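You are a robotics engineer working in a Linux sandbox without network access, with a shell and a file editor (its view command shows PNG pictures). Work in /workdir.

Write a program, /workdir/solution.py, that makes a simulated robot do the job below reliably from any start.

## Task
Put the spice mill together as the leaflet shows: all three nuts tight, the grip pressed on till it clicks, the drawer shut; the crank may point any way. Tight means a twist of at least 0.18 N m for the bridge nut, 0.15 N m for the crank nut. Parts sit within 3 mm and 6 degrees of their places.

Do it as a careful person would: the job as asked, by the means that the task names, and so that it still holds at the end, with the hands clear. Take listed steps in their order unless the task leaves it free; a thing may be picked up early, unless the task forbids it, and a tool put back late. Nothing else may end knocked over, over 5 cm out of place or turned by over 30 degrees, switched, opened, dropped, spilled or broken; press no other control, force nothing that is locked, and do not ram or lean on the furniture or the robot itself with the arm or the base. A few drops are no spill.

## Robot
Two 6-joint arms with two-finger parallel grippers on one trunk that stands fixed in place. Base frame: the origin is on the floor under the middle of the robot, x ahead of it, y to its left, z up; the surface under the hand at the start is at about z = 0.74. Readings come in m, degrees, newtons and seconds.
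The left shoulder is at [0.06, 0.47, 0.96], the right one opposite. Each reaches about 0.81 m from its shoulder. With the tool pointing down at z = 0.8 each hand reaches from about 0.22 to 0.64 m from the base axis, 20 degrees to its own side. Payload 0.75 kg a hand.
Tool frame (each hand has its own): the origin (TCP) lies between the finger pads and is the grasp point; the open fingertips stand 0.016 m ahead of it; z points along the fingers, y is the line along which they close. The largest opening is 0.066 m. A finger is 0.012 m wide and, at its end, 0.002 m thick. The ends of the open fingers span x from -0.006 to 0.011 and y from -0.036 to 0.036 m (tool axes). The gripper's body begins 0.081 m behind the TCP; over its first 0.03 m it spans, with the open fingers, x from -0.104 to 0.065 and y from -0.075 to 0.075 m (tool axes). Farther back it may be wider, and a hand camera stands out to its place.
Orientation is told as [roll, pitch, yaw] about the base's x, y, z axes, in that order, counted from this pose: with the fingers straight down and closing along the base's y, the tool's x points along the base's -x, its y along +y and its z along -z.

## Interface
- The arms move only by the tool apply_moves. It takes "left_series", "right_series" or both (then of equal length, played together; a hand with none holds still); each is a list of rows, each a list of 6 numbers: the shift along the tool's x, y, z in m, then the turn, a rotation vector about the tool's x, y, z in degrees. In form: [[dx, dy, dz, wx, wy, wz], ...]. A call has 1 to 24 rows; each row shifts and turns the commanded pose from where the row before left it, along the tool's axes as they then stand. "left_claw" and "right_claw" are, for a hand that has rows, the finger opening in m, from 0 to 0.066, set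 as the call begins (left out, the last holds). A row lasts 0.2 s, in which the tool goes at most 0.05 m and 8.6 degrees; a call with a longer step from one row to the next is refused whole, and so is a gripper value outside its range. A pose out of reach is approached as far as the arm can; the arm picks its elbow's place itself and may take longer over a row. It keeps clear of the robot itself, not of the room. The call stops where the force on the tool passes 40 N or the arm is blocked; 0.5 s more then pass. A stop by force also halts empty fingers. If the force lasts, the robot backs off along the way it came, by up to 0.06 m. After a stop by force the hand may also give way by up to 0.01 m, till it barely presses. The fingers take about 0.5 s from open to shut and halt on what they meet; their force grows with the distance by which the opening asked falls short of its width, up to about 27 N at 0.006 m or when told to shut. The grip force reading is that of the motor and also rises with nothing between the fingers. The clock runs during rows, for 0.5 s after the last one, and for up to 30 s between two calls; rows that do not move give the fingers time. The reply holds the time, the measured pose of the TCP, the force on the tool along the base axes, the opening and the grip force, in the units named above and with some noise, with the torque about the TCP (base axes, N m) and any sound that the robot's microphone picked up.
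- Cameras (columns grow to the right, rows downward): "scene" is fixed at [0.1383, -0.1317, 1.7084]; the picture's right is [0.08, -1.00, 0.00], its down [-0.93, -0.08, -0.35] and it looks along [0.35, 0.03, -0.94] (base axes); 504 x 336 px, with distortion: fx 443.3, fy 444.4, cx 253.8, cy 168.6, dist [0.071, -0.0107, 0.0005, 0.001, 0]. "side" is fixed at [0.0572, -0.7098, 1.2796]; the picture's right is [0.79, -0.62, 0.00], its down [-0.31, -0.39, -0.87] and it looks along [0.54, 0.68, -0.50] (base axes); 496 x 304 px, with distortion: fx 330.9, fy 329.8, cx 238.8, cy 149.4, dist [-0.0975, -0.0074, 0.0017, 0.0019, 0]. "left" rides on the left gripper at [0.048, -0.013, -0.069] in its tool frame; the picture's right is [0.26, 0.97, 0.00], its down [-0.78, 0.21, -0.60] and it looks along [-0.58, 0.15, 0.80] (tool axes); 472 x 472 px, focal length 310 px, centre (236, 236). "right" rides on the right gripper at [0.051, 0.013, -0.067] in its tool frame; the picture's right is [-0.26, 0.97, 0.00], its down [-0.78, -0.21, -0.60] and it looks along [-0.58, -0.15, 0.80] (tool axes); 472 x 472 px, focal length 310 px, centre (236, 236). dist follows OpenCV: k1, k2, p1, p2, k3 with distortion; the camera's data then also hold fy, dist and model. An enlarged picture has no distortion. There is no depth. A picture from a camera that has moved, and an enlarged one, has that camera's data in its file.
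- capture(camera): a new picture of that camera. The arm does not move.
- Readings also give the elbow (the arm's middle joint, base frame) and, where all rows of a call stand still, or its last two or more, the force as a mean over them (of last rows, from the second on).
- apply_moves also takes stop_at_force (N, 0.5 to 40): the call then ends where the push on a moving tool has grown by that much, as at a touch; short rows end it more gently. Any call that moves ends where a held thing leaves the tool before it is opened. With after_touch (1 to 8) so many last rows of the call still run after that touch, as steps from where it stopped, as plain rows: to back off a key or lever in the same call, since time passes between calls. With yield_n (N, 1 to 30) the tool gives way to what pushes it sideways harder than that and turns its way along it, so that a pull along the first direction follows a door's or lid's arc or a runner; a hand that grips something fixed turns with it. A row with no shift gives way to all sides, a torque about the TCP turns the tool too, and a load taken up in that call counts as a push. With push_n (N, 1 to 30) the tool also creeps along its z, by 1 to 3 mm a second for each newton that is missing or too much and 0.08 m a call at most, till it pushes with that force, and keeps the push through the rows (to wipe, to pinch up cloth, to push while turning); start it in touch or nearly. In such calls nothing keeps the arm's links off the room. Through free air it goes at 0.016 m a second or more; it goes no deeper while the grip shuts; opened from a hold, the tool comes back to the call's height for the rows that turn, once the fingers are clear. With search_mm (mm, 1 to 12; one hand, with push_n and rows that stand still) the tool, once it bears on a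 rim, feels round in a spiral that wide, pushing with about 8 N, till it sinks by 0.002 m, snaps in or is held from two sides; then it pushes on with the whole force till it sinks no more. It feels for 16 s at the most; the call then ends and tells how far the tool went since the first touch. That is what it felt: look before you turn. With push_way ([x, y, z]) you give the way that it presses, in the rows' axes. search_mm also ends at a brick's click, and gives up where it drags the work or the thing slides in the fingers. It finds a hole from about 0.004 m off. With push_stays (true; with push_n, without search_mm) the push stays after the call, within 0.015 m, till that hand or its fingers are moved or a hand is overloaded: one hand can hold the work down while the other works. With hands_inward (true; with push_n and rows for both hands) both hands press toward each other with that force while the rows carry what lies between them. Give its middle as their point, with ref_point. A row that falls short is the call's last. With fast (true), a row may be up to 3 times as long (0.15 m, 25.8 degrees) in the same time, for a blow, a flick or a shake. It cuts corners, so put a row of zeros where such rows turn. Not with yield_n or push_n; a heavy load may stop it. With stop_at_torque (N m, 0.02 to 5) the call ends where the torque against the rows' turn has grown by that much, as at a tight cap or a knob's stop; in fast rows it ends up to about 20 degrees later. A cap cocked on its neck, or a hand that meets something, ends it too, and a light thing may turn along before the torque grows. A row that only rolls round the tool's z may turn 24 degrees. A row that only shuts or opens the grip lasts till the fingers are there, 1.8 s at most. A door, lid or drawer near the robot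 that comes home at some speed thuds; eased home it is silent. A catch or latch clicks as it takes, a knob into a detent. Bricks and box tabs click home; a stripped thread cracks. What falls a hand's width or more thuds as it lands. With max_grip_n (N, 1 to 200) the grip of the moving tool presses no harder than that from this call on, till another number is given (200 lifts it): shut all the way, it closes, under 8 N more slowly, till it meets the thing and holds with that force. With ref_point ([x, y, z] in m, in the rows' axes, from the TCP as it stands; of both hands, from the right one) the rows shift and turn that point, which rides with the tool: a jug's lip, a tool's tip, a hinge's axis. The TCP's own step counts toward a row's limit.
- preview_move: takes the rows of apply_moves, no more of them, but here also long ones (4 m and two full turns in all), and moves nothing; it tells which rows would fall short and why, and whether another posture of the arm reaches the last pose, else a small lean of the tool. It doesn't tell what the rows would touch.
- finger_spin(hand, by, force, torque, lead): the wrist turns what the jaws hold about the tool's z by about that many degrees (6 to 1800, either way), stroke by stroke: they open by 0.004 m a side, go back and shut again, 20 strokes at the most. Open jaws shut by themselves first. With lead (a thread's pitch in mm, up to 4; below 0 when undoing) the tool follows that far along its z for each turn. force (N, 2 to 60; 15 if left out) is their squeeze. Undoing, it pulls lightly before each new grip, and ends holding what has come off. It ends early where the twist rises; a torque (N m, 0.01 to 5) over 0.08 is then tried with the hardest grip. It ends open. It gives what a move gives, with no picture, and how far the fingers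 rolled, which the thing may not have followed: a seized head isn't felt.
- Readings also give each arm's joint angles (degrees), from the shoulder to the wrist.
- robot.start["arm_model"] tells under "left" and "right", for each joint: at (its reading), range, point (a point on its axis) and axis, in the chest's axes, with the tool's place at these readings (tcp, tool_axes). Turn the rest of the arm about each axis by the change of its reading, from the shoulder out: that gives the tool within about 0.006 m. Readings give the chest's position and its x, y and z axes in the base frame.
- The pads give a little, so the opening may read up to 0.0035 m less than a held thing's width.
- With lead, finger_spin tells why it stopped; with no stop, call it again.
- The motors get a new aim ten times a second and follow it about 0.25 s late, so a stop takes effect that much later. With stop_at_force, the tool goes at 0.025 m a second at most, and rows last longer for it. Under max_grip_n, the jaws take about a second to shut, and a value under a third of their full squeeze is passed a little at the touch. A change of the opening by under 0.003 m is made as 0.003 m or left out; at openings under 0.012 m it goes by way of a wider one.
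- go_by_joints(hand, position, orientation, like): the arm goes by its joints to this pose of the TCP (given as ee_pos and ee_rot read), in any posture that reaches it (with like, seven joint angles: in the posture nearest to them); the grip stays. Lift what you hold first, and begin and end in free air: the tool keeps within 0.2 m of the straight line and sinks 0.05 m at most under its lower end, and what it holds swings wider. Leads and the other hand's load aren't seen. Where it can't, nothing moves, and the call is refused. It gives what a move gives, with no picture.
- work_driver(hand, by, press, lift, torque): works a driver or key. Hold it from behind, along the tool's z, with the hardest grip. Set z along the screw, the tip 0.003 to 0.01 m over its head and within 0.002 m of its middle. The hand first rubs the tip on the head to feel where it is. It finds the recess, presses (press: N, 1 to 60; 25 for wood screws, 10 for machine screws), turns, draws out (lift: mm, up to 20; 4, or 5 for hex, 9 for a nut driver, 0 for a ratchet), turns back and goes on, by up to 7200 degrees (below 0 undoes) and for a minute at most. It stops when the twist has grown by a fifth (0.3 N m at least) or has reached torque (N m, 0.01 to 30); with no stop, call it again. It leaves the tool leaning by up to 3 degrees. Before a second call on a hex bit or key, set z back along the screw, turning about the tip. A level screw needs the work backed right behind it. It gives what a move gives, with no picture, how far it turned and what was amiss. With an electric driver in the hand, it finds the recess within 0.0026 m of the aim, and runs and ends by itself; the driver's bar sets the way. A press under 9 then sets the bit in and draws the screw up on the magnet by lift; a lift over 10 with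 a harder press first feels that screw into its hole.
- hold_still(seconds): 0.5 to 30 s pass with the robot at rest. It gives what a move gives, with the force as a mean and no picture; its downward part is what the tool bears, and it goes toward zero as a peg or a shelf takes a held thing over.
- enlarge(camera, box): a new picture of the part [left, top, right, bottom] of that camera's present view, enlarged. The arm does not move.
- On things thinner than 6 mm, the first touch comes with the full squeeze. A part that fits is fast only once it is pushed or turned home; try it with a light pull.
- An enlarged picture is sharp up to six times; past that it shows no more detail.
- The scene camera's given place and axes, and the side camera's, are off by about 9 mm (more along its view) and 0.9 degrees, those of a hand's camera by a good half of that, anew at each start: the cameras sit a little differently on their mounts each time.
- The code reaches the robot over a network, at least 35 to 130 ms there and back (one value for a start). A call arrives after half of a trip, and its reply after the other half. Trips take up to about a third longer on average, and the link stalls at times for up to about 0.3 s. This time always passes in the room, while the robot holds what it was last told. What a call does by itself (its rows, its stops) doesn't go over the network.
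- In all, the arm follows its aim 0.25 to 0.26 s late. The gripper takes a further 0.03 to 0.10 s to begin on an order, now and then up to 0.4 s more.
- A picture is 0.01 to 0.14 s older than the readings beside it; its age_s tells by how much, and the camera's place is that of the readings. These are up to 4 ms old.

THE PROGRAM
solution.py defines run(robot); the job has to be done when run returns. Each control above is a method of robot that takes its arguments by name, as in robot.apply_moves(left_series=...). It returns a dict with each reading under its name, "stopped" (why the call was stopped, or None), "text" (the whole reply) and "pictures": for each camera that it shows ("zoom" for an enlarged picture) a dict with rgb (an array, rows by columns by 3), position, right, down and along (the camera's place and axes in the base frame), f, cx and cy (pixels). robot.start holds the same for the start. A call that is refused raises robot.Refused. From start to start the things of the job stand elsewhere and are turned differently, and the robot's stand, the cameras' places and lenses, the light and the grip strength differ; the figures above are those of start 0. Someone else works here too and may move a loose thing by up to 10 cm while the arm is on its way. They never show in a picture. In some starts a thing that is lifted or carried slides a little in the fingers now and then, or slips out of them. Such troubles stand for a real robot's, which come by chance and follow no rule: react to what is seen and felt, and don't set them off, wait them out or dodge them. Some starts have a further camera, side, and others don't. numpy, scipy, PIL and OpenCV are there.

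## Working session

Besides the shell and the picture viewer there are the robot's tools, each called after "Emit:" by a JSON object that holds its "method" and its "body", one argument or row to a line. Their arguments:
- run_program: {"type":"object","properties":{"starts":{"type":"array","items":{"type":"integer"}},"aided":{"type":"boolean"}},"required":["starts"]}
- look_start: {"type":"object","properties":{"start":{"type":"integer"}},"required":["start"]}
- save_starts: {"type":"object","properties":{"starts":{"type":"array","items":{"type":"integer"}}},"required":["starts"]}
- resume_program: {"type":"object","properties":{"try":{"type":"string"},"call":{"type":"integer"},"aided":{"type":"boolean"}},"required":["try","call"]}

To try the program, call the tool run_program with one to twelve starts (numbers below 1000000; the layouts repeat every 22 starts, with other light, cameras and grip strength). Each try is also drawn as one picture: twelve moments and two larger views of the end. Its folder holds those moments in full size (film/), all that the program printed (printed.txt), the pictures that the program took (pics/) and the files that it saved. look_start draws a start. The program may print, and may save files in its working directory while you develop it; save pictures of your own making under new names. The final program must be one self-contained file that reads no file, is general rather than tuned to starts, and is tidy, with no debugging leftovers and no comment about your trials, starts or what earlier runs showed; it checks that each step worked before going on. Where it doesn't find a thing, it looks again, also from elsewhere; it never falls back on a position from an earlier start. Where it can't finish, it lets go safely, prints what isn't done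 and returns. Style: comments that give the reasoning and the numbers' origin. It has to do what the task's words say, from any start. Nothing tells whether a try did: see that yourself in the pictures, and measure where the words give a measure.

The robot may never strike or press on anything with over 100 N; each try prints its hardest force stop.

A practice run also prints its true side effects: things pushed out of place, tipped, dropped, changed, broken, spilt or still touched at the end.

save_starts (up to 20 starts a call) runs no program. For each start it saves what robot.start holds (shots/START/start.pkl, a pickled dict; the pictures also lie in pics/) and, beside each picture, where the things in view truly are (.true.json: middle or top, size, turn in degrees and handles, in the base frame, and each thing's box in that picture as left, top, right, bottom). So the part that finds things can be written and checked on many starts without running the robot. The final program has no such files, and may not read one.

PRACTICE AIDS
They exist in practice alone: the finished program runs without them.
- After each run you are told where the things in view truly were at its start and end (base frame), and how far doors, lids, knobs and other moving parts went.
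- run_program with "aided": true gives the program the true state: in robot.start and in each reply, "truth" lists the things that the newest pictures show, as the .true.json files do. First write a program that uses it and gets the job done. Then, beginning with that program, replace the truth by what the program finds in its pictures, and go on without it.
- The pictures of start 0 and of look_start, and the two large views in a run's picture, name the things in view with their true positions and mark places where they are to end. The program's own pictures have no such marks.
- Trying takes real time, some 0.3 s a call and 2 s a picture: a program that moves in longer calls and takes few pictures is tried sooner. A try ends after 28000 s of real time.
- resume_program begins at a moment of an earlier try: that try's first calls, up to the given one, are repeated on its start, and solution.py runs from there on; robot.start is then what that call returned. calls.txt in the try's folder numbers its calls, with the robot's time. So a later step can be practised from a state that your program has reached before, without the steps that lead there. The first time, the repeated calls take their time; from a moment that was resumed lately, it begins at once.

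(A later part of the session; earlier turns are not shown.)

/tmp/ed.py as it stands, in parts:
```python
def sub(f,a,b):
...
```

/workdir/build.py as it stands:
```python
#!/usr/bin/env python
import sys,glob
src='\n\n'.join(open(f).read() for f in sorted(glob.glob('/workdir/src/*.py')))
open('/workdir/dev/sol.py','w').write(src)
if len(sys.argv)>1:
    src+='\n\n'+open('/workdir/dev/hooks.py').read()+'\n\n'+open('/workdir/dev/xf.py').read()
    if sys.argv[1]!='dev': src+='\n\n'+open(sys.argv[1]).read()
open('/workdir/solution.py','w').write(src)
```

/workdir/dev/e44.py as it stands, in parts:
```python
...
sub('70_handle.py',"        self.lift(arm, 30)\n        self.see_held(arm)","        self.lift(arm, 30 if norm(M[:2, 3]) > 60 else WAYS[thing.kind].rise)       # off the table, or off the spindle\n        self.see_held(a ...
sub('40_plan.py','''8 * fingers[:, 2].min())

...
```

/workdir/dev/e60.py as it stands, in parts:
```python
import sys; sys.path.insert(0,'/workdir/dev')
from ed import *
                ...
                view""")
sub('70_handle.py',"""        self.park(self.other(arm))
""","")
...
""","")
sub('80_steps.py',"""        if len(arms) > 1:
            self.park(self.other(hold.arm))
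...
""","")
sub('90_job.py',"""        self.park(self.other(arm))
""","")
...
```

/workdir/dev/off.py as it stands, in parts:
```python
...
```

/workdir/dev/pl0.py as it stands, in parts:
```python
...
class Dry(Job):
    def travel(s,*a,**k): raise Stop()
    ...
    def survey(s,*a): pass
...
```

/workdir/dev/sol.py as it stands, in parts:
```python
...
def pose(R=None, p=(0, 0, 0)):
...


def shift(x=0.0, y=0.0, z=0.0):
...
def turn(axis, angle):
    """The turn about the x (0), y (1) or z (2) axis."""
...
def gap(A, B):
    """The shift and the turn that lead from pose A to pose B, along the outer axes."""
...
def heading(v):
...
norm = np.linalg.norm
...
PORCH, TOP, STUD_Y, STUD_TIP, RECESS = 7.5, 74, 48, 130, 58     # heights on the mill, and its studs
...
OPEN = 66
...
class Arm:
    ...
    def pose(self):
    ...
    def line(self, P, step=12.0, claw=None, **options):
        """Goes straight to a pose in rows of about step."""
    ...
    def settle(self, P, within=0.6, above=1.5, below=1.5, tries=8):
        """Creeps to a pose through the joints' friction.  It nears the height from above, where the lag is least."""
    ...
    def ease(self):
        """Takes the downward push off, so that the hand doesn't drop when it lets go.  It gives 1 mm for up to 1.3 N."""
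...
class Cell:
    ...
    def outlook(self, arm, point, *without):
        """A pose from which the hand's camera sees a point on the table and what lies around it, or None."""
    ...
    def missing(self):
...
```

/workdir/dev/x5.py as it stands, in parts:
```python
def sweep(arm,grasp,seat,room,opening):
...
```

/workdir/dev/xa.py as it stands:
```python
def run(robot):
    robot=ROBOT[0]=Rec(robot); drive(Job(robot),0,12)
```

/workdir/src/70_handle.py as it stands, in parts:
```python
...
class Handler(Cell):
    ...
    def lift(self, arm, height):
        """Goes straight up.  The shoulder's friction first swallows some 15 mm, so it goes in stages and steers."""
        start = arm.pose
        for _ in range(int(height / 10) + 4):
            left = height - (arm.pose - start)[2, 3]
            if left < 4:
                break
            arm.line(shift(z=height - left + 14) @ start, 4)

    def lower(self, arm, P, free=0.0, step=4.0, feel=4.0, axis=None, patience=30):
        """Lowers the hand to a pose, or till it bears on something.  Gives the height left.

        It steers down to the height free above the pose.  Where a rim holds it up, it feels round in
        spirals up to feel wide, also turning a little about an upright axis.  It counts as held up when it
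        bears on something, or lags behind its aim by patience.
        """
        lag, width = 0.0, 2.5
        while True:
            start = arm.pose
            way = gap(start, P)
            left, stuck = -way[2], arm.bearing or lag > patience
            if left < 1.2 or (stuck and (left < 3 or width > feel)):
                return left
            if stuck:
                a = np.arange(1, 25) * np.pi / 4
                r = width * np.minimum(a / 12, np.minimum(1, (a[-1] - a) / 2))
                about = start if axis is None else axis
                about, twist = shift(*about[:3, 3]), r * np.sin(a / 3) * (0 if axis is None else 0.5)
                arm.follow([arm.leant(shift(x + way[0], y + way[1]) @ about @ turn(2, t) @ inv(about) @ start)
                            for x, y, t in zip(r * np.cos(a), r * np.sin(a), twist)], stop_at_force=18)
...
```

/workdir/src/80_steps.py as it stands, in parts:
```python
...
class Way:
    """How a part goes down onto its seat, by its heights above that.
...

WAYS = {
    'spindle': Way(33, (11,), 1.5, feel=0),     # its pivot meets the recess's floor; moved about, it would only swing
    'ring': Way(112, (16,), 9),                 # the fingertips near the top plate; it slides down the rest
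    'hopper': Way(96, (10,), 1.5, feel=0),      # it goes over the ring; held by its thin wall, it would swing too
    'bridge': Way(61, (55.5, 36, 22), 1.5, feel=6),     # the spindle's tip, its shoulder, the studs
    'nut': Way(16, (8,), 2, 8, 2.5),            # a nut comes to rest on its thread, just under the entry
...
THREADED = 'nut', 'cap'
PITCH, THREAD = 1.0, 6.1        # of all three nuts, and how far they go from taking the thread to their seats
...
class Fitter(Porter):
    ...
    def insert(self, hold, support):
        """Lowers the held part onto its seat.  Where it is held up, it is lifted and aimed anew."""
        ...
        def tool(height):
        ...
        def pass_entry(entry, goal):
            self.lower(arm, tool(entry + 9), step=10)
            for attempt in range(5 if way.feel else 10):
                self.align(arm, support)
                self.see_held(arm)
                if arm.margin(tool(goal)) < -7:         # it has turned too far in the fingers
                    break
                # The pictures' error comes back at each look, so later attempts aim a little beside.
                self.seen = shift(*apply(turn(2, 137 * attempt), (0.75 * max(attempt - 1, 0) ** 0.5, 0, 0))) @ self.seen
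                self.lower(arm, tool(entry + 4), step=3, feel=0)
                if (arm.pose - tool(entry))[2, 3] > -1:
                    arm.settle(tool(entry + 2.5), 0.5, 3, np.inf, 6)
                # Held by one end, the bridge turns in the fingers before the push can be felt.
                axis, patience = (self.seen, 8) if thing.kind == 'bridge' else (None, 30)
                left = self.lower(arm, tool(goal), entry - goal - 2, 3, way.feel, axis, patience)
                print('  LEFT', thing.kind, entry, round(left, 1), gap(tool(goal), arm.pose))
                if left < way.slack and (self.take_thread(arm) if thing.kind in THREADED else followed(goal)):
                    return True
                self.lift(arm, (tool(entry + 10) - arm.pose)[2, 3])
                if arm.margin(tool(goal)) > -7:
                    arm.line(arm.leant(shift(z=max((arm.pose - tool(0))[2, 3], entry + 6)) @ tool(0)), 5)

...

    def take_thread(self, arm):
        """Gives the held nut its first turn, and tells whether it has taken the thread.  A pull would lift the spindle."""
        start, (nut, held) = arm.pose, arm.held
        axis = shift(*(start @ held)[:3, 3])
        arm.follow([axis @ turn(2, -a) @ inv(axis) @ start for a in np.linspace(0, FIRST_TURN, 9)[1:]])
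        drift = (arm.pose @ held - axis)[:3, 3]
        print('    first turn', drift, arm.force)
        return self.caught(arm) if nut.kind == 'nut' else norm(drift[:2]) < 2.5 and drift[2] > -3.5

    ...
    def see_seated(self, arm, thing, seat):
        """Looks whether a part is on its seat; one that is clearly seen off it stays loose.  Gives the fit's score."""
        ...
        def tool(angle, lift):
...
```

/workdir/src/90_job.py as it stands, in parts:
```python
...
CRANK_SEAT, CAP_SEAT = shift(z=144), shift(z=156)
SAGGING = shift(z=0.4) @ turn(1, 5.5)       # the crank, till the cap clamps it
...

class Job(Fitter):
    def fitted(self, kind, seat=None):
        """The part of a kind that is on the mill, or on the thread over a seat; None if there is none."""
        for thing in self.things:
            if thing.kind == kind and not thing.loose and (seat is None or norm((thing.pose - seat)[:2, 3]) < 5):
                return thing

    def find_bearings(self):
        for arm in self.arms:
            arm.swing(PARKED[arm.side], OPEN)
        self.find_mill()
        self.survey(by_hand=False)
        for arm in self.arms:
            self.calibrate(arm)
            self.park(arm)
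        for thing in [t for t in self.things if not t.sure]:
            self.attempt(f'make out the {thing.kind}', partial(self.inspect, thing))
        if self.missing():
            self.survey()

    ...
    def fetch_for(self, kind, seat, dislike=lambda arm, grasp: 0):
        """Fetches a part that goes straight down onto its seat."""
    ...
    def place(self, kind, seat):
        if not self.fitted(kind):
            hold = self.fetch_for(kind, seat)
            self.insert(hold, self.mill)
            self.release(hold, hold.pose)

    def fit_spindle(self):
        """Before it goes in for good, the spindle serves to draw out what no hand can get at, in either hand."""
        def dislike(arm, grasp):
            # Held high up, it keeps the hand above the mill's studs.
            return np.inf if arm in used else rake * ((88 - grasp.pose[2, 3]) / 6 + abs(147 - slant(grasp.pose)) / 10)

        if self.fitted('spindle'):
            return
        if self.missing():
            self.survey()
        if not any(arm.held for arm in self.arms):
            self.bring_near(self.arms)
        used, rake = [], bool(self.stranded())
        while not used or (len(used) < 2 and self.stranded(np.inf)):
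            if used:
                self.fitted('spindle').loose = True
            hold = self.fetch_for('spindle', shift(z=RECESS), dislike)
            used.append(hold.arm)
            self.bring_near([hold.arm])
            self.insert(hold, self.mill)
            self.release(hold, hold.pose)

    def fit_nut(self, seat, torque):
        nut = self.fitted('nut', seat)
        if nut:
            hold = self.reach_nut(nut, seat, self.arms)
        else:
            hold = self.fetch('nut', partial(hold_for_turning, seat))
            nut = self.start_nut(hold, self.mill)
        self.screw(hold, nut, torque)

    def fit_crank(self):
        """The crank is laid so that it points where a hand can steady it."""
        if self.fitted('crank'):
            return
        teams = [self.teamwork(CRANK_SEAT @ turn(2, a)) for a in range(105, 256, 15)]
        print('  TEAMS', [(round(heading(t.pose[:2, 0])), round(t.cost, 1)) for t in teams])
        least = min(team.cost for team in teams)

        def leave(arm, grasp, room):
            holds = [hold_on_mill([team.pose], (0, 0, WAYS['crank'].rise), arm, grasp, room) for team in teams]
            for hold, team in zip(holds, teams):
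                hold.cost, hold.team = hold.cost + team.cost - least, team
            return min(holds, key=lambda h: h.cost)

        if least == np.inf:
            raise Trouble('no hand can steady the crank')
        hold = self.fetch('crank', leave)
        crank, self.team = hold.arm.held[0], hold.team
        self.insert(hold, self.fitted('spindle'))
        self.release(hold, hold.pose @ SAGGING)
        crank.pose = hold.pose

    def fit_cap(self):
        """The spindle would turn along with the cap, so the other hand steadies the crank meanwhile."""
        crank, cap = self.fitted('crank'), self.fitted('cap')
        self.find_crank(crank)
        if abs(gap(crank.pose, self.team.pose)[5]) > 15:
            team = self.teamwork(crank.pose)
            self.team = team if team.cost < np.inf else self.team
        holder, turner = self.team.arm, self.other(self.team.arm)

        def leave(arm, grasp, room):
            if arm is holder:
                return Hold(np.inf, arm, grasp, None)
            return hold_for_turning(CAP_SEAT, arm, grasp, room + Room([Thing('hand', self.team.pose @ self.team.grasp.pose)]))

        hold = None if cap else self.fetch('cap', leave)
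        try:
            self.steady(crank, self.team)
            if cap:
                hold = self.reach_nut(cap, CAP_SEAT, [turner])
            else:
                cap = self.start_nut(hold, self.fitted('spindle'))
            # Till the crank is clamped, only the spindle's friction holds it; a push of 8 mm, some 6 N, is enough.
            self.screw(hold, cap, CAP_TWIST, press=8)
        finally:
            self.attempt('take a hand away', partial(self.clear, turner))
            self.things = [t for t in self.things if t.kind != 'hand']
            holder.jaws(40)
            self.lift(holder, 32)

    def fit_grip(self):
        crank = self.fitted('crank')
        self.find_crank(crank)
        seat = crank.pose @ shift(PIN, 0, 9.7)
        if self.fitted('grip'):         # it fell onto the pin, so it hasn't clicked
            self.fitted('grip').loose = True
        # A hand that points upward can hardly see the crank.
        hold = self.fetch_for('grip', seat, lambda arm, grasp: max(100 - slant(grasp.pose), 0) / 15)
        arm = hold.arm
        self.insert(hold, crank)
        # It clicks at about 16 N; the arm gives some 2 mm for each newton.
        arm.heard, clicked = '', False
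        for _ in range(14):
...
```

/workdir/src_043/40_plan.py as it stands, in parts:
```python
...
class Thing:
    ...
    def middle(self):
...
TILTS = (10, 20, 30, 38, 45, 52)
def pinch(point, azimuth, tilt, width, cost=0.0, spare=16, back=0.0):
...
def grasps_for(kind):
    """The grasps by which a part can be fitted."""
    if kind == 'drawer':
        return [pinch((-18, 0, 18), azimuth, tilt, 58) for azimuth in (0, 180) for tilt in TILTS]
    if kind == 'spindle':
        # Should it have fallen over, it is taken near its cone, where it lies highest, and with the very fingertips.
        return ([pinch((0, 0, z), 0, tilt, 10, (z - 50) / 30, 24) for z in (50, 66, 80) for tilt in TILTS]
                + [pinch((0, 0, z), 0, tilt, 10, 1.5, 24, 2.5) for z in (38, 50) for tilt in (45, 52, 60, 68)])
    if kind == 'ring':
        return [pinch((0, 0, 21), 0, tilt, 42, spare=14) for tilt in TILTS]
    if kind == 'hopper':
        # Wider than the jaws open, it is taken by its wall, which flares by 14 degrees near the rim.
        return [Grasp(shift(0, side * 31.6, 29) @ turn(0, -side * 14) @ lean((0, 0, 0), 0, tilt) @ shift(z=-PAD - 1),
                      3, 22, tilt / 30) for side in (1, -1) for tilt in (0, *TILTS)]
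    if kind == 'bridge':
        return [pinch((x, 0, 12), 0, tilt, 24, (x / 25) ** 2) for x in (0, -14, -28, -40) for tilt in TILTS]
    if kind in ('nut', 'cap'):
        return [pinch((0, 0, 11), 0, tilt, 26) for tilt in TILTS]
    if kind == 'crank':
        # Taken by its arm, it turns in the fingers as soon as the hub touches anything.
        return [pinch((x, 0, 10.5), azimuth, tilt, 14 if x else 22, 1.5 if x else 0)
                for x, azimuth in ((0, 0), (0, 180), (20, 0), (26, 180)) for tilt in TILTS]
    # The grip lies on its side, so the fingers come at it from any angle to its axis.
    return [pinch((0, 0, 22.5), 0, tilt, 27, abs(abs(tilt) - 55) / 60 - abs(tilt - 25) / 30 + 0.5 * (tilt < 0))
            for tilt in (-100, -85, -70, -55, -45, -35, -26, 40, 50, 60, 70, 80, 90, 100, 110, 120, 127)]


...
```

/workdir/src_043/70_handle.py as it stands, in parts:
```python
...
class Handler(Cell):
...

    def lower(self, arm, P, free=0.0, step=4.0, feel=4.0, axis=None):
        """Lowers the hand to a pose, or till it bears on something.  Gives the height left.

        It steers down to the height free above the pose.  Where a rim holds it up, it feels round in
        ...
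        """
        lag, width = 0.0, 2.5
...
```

```bash
cd /workdir; cp -r src src_048; cat > dev/e61.py <<'EOF'
import sys; sys.path.insert(0,'/workdir/dev')
from ed import *
f='70_handle.py'
sub(f,"feel=4.0, axis=None, patience=30):","feel=4.0, axis=None):")
sub(f,"""        spirals up to feel wide, also turning a little about an upright axis.  It counts as held up when it
        bears on something, or lags behind its aim by patience.
""","""        spirals up to feel wide, also turning a little about an upright axis.
""")
sub(f,"            left, stuck = -way[2], arm.bearing or lag > patience\n",
"            left, stuck = -way[2], arm.bearing or lag > 30      # in free air it lags by 25 mm at most\n")
sub(f,"""        for _ in range(int(height / 10) + 4):
            left = height - (arm.pose - start)[2, 3]
            if left < 4:
                break
            arm.line(shift(z=height - left + 14) @ start, 4)
""","""        for _ in range(int(height / 10) + 7):
            left = height - (arm.pose - start)[2, 3]
            if left < 4:
                break
            arm.line(shift(z=height - left + min(left, 14)) @ start, 4)
""")
f='80_steps.py'
sub(f,"WAYS = {\n","SPINDLE_STEP = 36       # how far above its seat the bridge meets the flat step under the spindle's thread\nWAYS = {\n")
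sub(f,"Way(61, (55.5, 36, 22), 1.5, feel=6),     # the spindle's tip, its shoulder, the studs","Way(61, (55.5, SPINDLE_STEP, 22), 1.5),       # the spindle's tip, its step, the studs")
sub(f,"""                # Held by one end, the bridge turns in the fingers before the push can be felt.
                axis, patience = (self.seen, 8) if thing.kind == 'bridge' else (None, 30)
                left = self.lower(arm, tool(goal), entry - goal - 2, 3, way.feel, axis, patience)
""","""                free, axis = entry - goal - 2, self.seen if thing.kind == 'bridge' else None
                if thing.kind == 'bridge' and abs(goal + self.lower(arm, tool(goal), free, 3, 0) - SPINDLE_STEP) < 3:
                    self.sweep(arm, tool(goal))
                left = self.lower(arm, tool(goal), free, 3, way.feel, axis)
""")
sub(f,"self.lift(arm, (tool(entry + 10) - arm.pose)[2, 3])\n                if arm.margin","self.lift(arm, max((tool(entry + 10) - arm.pose)[2, 3], 8))\n                if arm.margin")
sub(f,"for attempt in range(5 if way.feel else 10):","for attempt in range(6 if way.feel else 10):")
sub(f,"    def take_thread(self, arm):","""    def sweep(self, arm, P):
        \"\"\"Works the bridge over the spindle's step, on which it rests, and comes back to above a pose.

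        The loose spindle just leans along, by up to 15 mm.  Only beyond that does the bridge slide, first till
        the thread nestles against the hole's wall, and on the way back from there across the hole's middle.
        \"\"\"
        start = arm.pose
        across = turn(2, heading(start[:3, 3] - arm.shoulder))[:3, 1]       # this way the hand keeps its height
        for way in (across, -across, across):
            for _ in range(16):
                gone = (arm.pose - start)[:3, 3]
                if gone[2] < -4 or gone @ way > 20 or (gone @ way > 12 and arm.force @ way < -4.5):
                    break
                arm.line(shift(*6 * way - (0, 0, 2 * (arm.force[2] < 4))) @ arm.pose, 2.5)
                print('    sweep', gap(start, arm.pose), arm.force)
        arm.ease()
        arm.settle(P, 1.5, np.inf, np.inf)

    def take_thread(self, arm):""")
f='40_plan.py'
sub(f,"        return [pinch((x, 0, 12), 0, tilt, 24, (x / 25) ** 2) for x in (0, -14, -28, -40) for tilt in TILTS]",
"        # Held by one end, it turns in the fingers before a touch can be felt.\n        return [pinch((x, 0, 12), 0, tilt, 24, (x / 18) ** 2) for x in (0, -8, -14, -22, -30, -40) for tilt in TILTS]")
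f='90_job.py'
sub(f,"    def find_bearings(self):","""    def in_place(self, kind, seat):
        \"\"\"The part that is on a seat, or None.  One that is lost, and isn't on the table, may have fallen there.\"\"\"
        if kind in self.missing():
            self.survey()
        for arm in sorted(self.arms, key=lambda arm: norm(arm.shoulder - seat[:3, 3])):
            if kind in self.missing() and not self.fitted(kind, seat) and not arm.held:
                thing, P = Thing(kind, seat), self.outlook(arm, seat[:3, 3] + (0, 0, 25))
                if P is not None:
                    self.travel(arm, P, OPEN)
                    if self.see_seated(arm, thing, shift(z=THREAD * (kind in THREADED)) @ seat) > 0.55:
                        self.things.append(thing)
        return self.fitted(kind, seat)

    def find_bearings(self):""")
sub(f,"        if not self.fitted(kind):\n            hold = self.fetch_for(kind, seat)","        if not self.in_place(kind, seat):\n            hold = self.fetch_for(kind, seat)")
sub(f,"        if self.fitted('spindle'):\n            return\n","        if self.in_place('spindle', shift(z=RECESS)):\n            return\n")
sub(f,"        nut = self.fitted('nut', seat)\n","        nut = self.in_place('nut', seat)\n")
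sub(f,"        if self.fitted('crank'):\n            return\n","        if self.fitted('crank') or (self.team and self.in_place('crank', self.team.pose @ SAGGING)):\n            return\n")
sub(f,"crank, cap = self.fitted('crank'), self.fitted('cap')","crank, cap = self.fitted('crank'), self.in_place('cap', CAP_SEAT)")
sub(f,"        if self.fitted('grip'):         # it fell","        if self.in_place('grip', seat):         # it fell")
sub(f,"class Job(Fitter):\n","class Job(Fitter):\n    team = None     # the hold that steadies the crank\n\n")
EOF
python dev/e61.py && grep -n "class Thing" -A22 src/*.py | head -40; cat dev/pl0.py
```

```text
src/40_plan.py:57:class Thing:
src/40_plan.py-58-    def __init__(self, kind, M):
src/40_plan.py-59-        self.kind, self.pose, self.shape, self.loose = kind, M, SHAPES.get(kind), kind in LOOSE
src/40_plan.py-60-        self.sure = True        # that it is there, and of the side on which it lies
src/40_plan.py-61-
src/40_plan.py-62-    @property
src/40_plan.py-63-    def middle(self):
src/40_plan.py-64-        return apply(self.pose, self.shape.middle)
src/40_plan.py-65-
src/40_plan.py-66-    def slide_to(self, M):
src/40_plan.py-67-        """Takes place and heading from a fit, whose height and tilt only hold the camera's errors."""
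src/40_plan.py-68-        middle = shift(*self.shape.middle)
src/40_plan.py-69-        self.pose = moved(self.pose @ middle, gap(self.pose @ middle, M @ middle) * (1, 1, 0, 0, 0, 1)) @ inv(middle)
src/40_plan.py-70-
src/40_plan.py-71-
src/40_plan.py-72-class Room:
src/40_plan.py-73-    """The table and some things on it."""
src/40_plan.py-74-
src/40_plan.py-75-    def __init__(self, things):
src/40_plan.py-76-        self.boxes = []
src/40_plan.py-77-        for thing in things:
src/40_plan.py-78-            for *bounds, r in SOLIDS[thing.kind]:
src/40_plan.py-79-                low, high = np.array(bounds[::2], float), np.array(bounds[1::2], float)
from off import *
import io,contextlib,time
class Stop(Exception): pass
class Dry(Job):
    def travel(s,*a,**k): raise Stop()
    def park(s,arm): raise Stop()
    def insert(s,h,*a):
        if h.arm.held[0].kind!='spindle': raise Stop()
    def release(s,h,seat): t=h.arm.held[0]; t.pose=seat; t.loose=False; h.arm.held=None
    def clear(s,*a): raise Stop()
    def inspect(s,t,*a): t.sure=True
    def survey(s,*a): pass
    def find_crank(s,*a): pass
    def pick(s,thing,hold):
        thing.pose=hold.pose; hold.arm.held=thing,inv(hold.grasp.pose); hold.arm.hold=hold; hold.arm.width=hold.grasp.width
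        s.line+=f' {thing.kind[:3]}:{hold.arm.side[0].upper()}{180-slant(hold.grasp.pose):.0f}:{hold.cost:.1f}'
    def set_down(s,hold):
        t=hold.arm.held[0]; t.pose=hold.pose; hold.arm.held=None; s.line+=f'>({t.middle[0]:.0f},{t.middle[1]:.0f})'
        if abs(slant(hold.pose)-RESTS[t.kind][0][0])>1:
            s.line+=f'~{slant(hold.pose):.0f}'; r=min(RESTS[t.kind],key=lambda r:abs(slant(resting(t.kind,*r))-slant(hold.pose))); t.pose=shift(*t.middle[:2])@turn(2,heading(hold.pose[:2,1])-90)@resting(t.kind,*r)
    def shove(s,t,hold,way,exp):
        s.line+=f' PUSH {t.kind}{hold.arm.side[0].upper()}{180-slant(hold.pose):.0f}:{hold.cost:.1f}({t.middle[0]:.0f},{t.middle[1]:.0f})'; t.pose=exp; s.line+=f'>({t.middle[0]:.0f},{t.middle[1]:.0f})'
    def fetch(s,kind,leave):
        s.h=h=super().fetch(kind,leave); s.line+=f',{h.cost:.1f}'+(f'/{h.stroke}' if h.stroke else ''); return h
def dry(i,prep=None,steps=range(1,13)):
    c=cell_for(i,Dry); c.line=f'{i:2d} '; t0=time.time(); nuts=list(NUT_SEATS)
    if prep: prep(c)
    for n,(name,step) in enumerate(c.steps()):
        if n in (9,) or n not in steps: continue
        try:
            with contextlib.redirect_stdout(io.StringIO()): step()
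            if n==3: c.line+='|'; continue
        except Trouble as e:
            c.line+=' XX '+str(e); kind=[0,'drawer',0,'spindle','ring','hopper','bridge','nut','nut',0,'crank','cap','grip'][n]; t=[t for t in c.things if t.kind==kind and t.loose][0]; h=None
        except Stop as e:
            if n==2: continue
            h=c.h; t=h.arm.held[0]; h.arm.held=None
        t.loose=False; t.pose=nuts.pop(0) if t.kind=='nut' else CAP_SEAT if t.kind=='cap' else SEAT.get(t.kind) if t.kind in SEAT else h.pose if h else CRANK_SEAT@turn(2,165)
        if t.kind=='crank': c.team=h.team if h else c.teamwork(t.pose); c.line+=f'@{heading(t.pose[:2,0]):.0f}'
        c.line+='|'
    print(c.line,f'{time.time()-t0:.0f}s',flush=True)
if __name__=='__main__':
    from multiprocessing import Pool
    Pool(2).map(dry,list(map(int,sys.argv[1:])) or range(20),1)
```

```bash
cd /workdir; ./build.py dev; nproc; cd dev; sed -i "s/    def survey(s,\*a): pass/    def survey(s,*a): pass\n    def in_place(s,k,seat): return s.fitted(k,seat)/" pl0.py; timeout 570 python pl0.py 2>&1 | cut -c1-330
```

```text
2
multiprocessing.pool.RemoteTraceback: 
"""
Traceback (most recent call last):
  File "/workdir/dev/sol.py", line 2273, in fit_cap
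    self.steady(crank, self.team)
    ~~~~~~~~~~~^^^^^^^^^^^^^^^^^^
  File "/workdir/dev/sol.py", line 2043, in steady
    self.travel(arm, shift(z=45) @ crank.pose @ hold.grasp.pose, 40)
    ~~~~~~~~~~~^^^^^^^^^^^^^^^^^^^^^^^^^^^^^^^^^^^^^^^^^^^^^^^^^^^^^
  File "/workdir/dev/pl0.py", line 5, in travel
    def travel(s,*a,**k): raise Stop()
                          ^^^^^^^^^^^^
Stop

During handling of the above exception, another exception occurred:

Traceback (most recent call last):
  File "/workdir/dev/sol.py", line 2347, in attempt
    action()
    ~~~~~~^^
  File "/workdir/dev/pl0.py", line 10, in clear
    def clear(s,*a): raise Stop()
                     ^^^^^^^^^^^^
Stop

During handling of the above exception, another exception occurred:

Traceback (most recent call last):
  File "/workdir/dev/pl0.py", line 32, in dry
    with contextlib.redirect_stdout(io.StringIO()): step()
                                                    ~~~~^^
  File "/workdir/dev/sol.py", line 2281, in fit_cap
    self.attempt('take a hand away', partial(self.clear, turner))
    ~~~~~~~~~~~~^^^^^^^^^^^^^^^^^^^^^^^^^^^^^^^^^^^^^^^^^^^^^^^^^
  File "/workdir/dev/sol.py", line 2349, in attempt
    except (Trouble, self.robot.Refused, ArithmeticError, LookupError, ValueError) as trouble:
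                     ^^^^^^^^^^^^^^^^^^
AttributeError: 'Fake' object has no attribute 'Refused'
"""

The above exception was the direct cause of the following exception:

Traceback (most recent call last):
  File "/workdir/dev/pl0.py", line 45, in <module>
    Pool(2).map(dry,list(map(int,sys.argv[1:])) or range(20),1)
    ~~~~~~~~~~~^^^^^^^^^^^^^^^^^^^^^^^^^^^^^^^^^^^^^^^^^^^^^^^^
AttributeError: 'Fake' object has no attribute 'Refused'
```

```bash
cd /workdir/dev; sed -i "s/    def survey(s,\*a): pass/    def survey(s,*a): pass\n    def attempt(s,*a): raise Stop()/" pl0.py; timeout 570 python pl0.py 2>&1 | cut -c1-330
```

```text
 0  dra:L20:0.4>(-165,175) dra:R20:0.2,0.3| spi:R30:0.2,0.0| rin:R30:1.3,1.0| hop:R14:0.6,0.8| bri:R10:0.2,0.8| nut:R20:0.0,2.3/78| nut:R20:0.2,0.6/144| cra:R10:0.5,0.5@165| cap:R20:0.5,0.5/144| gri:R70:0.1,0.4| 22s
 2  cap:R20:0.2>(-240,75) dra:L20:0.3>(-240,175) dra:R30:0.3,0.3| spi:L52:0.5,1.2| rin:R30:0.0,1.5| hop:L53:1.0,1.2| bri:R45:1.7,1.8| nut:L45:0.7,4.0/48| nut:R38:0.9,1.4/108| cra:R45:1.2,1.1@165| cap:R30:0.4,2.7/72| gri:R60:0.5,0.6| 13s
 3  dra:L20:0.4>(-265,125) dra:R20:0.2,0.2| spi:R30:0.1,0.1| rin:R30:0.4,1.1| hop:R14:0.9,1.1| bri:R30:0.9,1.8| nut:R52:1.7,5.6/36| nut:R20:0.2,1.7/102| cra:R45:0.8,1.1@150| cap:R30:0.4,1.6/108| gri:R40:0.3,0.0| 11s
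 1  dra:L20:0.5,0.3| PUSH bridgeR40:1.0(-251,-159)>(-246,-132) spi:L30:0.2,0.4 PUSH gripL42:0.4(76,-16)>(80,-56) PUSH gripL42:1.0(80,-56)>(85,-89)| rin:L20:0.3,0.8| hop:L14:0.7,0.9| bri:R52:1.6,1.3| nut:L20:0.1,1.3/138| nut:R38:0.6,1.1/126| cra:R24:1.1>(-190,0) cra:R30:0.3,0.7@-150| cap:L30:0.5,1.3/132| gri:R51:0.9>(-165,-25) gr
 4  dra:R30:0.5,0.9| PUSH bridgeR25:0.4(53,-180)>(50,-178) spi:L45:0.5,0.6| rin:L52:0.6,1.6| hop:L40:0.9,0.9| bri:R52:2.4,2.3| nut:R20:0.0>(-265,25) nut:L45:0.6,2.0/84| nut:R38:0.6,1.8/96| cra:L45:0.6,0.8@120| cap:R45:0.6,3.3/54| gri:R50:0.4,0.2| 20s
 5  cra:L20:0.3>(-215,25) dra:R30:1.0,1.2| spi:L30:0.1,0.3| rin:L30:0.6,1.1| hop:L17:0.6,1.1| bri:R45:0.7,2.0| nut:L20:0.3,1.7/102| nut:R45:0.6,1.4/108| cra:L20:0.3,1.8@120| cap:R45:0.6,2.6/84| gri:R35:0.7>(-165,-175) gri:R50:0.2,0.2| 20s
 7  dra:L10:0.3,1.6| spi:L30:0.4,0.3| rin:L30:0.2,1.1| hop:L17:0.7,1.1| bri:L38:0.6,1.5| nut:L30:0.1,1.6/114| nut:R30:0.4,2.1/84| cra:R38:0.6,0.8@-150| cap:L30:0.5,2.2/84| gri:R40:0.4,0.0| 17s
 8  gri:R96:0.4>(-265,25) dra:R30:0.1,0.9| spi:L45:0.5,0.6| rin:L52:0.6,1.6| hop:L40:0.9,0.9| bri:R20:0.0>(-65,-325) bri:R52:1.6,2.1| nut:R20:0.3>(-190,25) nut:L45:0.6,2.1/84| nut:R38:0.6,1.8/96| cra:L45:0.6,0.8@120| cap:R45:0.6,3.3/54| gri:L40:0.4,0.0| 17s
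 6  dra:L10:0.7,1.1| PUSH bridgeR25:1.0(-205,-167)>(-202,-154) spi:L20:0.0,0.0| rin:L20:0.0,0.7| hop:L14:0.6,0.8| bri:R45:1.2,1.3| nut:L20:0.3,0.7/144| nut:R30:0.4,1.3/144| cra:R30:0.6,0.5@-150| cap:R10:0.1>(-140,-25) cap:L20:0.6,0.8/144| gri:L108:1.1>(-15,175) gri:L50:0.1,0.5| 52s
 9  dra:L20:0.5,0.2| spi:L20:0.0,0.2| rin:L20:0.5,1.0| hop:L14:0.6,1.0| bri:R10:0.0>(-165,-100) bri:L30:0.4,1.3| nut:L30:0.4,1.5/126| nut:R45:0.6,2.4/84| cra:R45:0.6,1.5@-150| cap:R20:0.1>(-165,-75) cap:L30:0.4,1.2/120| gri:L80:0.2,0.7| 18s
10  rin:R20:0.0>(-240,50) dra:L20:0.4>(-165,0) dra:R30:0.4,0.9| PUSH bridgeR25:0.1(76,-211)>(73,-202) spi:L45:0.4,0.6| rin:R45:0.6,1.3| hop:L40:1.0,0.9| bri:R52:2.4,2.2| nut:L45:0.6,2.1/84| nut:R38:0.5,1.8/96| cra:R38:0.7,1.4@-120| cap:R20:0.5>(-265,25) cap:L45:0.6,4.2/48| gri:R70:0.4,0.6| 23s
11  gri:R84:0.3>(-215,25) dra:L20:0.4>(-165,175) dra:R30:0.1,0.4| spi:R30:0.4,0.1| rin:R20:0.0,1.0| hop:L40:0.9,0.9| bri:R10:0.1>(-40,-300) bri:R30:0.5,1.4| nut:L45:0.6,2.0/84| nut:R30:0.6,1.4/120| cra:R30:0.5,0.9@165| cap:R30:0.4,1.5/120| gri:L40:0.4,0.1| 25s
13  dra:R20:0.9,0.2| spi:L52:0.5,2.0| rin:L20:0.0>(-215,125) rin:R20:0.0,0.8| hop:L53:1.0,1.3| bri:R20:0.2,1.2| nut:R20:0.2,4.5/42| nut:R10:0.1,1.0/144| cra:R20:1.1,0.8@165| cap:R20:0.0,1.1/144| gri:R40:0.4,0.3| 18s
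12  dra:L20:0.4>(-15,325) dra:L20:0.6,0.4| spi:L30:0.3,0.5 PUSH gripL66:2.6(97,-9)>(111,10) PUSH gripL42:1.5(111,10)>(113,49) PUSH gripL42:0.4(113,49)>(108,84)| rin:L30:0.6,1.1| hop:L14:0.7,1.4| bri:L30:0.2,1.6| nut:R20:0.0>(-215,-25) nut:L20:0.0,1.8/108| nut:R45:0.6,1.4/108| cra:L30:1.0,0.9@180| cap:R30:0.9>(-215,-25) cap:L30:0
14  dra:L20:0.5,0.3| spi:L30:0.4,0.4 PUSH gripL42:0.4(143,-69)>(107,-92)| rin:L20:0.0,0.8| hop:L14:0.6,0.8| bri:R45:1.2,1.8| nut:R20:0.3>(-140,-75) nut:L20:0.0,0.8/144| nut:R45:0.6,1.5/108| cra:L30:0.5,2.6@-120| cap:R20:0.5>(-165,-75) cap:L30:0.5,2.0/90| gri:R46:1.2>(-140,-200) gri:R40:0.3,0.0| 48s
15  dra:R30:0.3,0.9| spi:L45:0.4,0.7| rin:L52:0.6,1.6| hop:L40:0.9,0.9| bri:R10:0.5>(-215,-125) bri:R52:1.6,2.3| nut:R20:0.0>(-265,25) nut:L45:0.6,2.1/84| nut:R38:0.5,1.8/96| cra:L45:0.6,0.8@120| cap:R45:0.5,3.4/54| gri:R80:0.6,0.8| 13s
16  dra:R30:0.5,1.2| spi:L30:0.0,0.2| rin:L30:0.5,1.0| hop:L14:0.6,1.3| bri:R45:0.7,1.8| nut:L30:0.5,1.4/114| nut:R45:0.6,1.4/108| cra:R38:0.7,0.8@-150| cap:R20:0.1>(-215,-25) cap:L30:0.5,2.1/96| gri:R40:1.6,0.0| 19s
17  dra:L10:1.1,1.1| PUSH crankR40:0.6(-253,-137)>(-245,-125) spi:L20:0.2,0.1| rin:L20:0.0,0.8| hop:L14:0.7,0.8| bri:R45:0.6,1.9| nut:L30:0.1,0.9/144| nut:R38:0.5,1.7/96| cra:R38:0.6,0.6@-150| cap:R20:0.5>(-165,-75) cap:L20:0.0,0.8/144| gri:R40:0.4,0.1| 30s
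18  gri:R48:0.1>(-240,25) dra:L20:0.3>(-215,125) dra:R30:0.4,0.9| spi:L45:0.5,0.6| rin:L52:0.6,1.5| hop:L40:0.9,0.9| bri:R10:0.1>(-90,-325) bri:R52:1.7,2.3| nut:R10:0.3>(-265,-50) nut:L38:0.5,2.5/72| nut:R38:0.6,1.8/96| cra:R20:0.4>(-215,125) cra:L45:0.6,0.7@120| cap:R45:0.6,3.3/54| gri:L70:0.4,0.7| 19s
19  dra:L10:1.2,1.1| spi:L20:0.0,0.0| rin:L10:0.3,0.6| hop:L14:0.5,0.8| bri:R20:1.5,1.4| nut:R20:0.0>(-140,-25) nut:L20:0.2,0.8/144| nut:R30:0.6,1.0/138| cra:R30:0.5,0.5@-150| cap:L30:0.7,0.7/144| gri:R40:0.3,0.2| 33s
```

```bash
cd /workdir; ./build.py dev/xa.py
```

```text
(no output)
```

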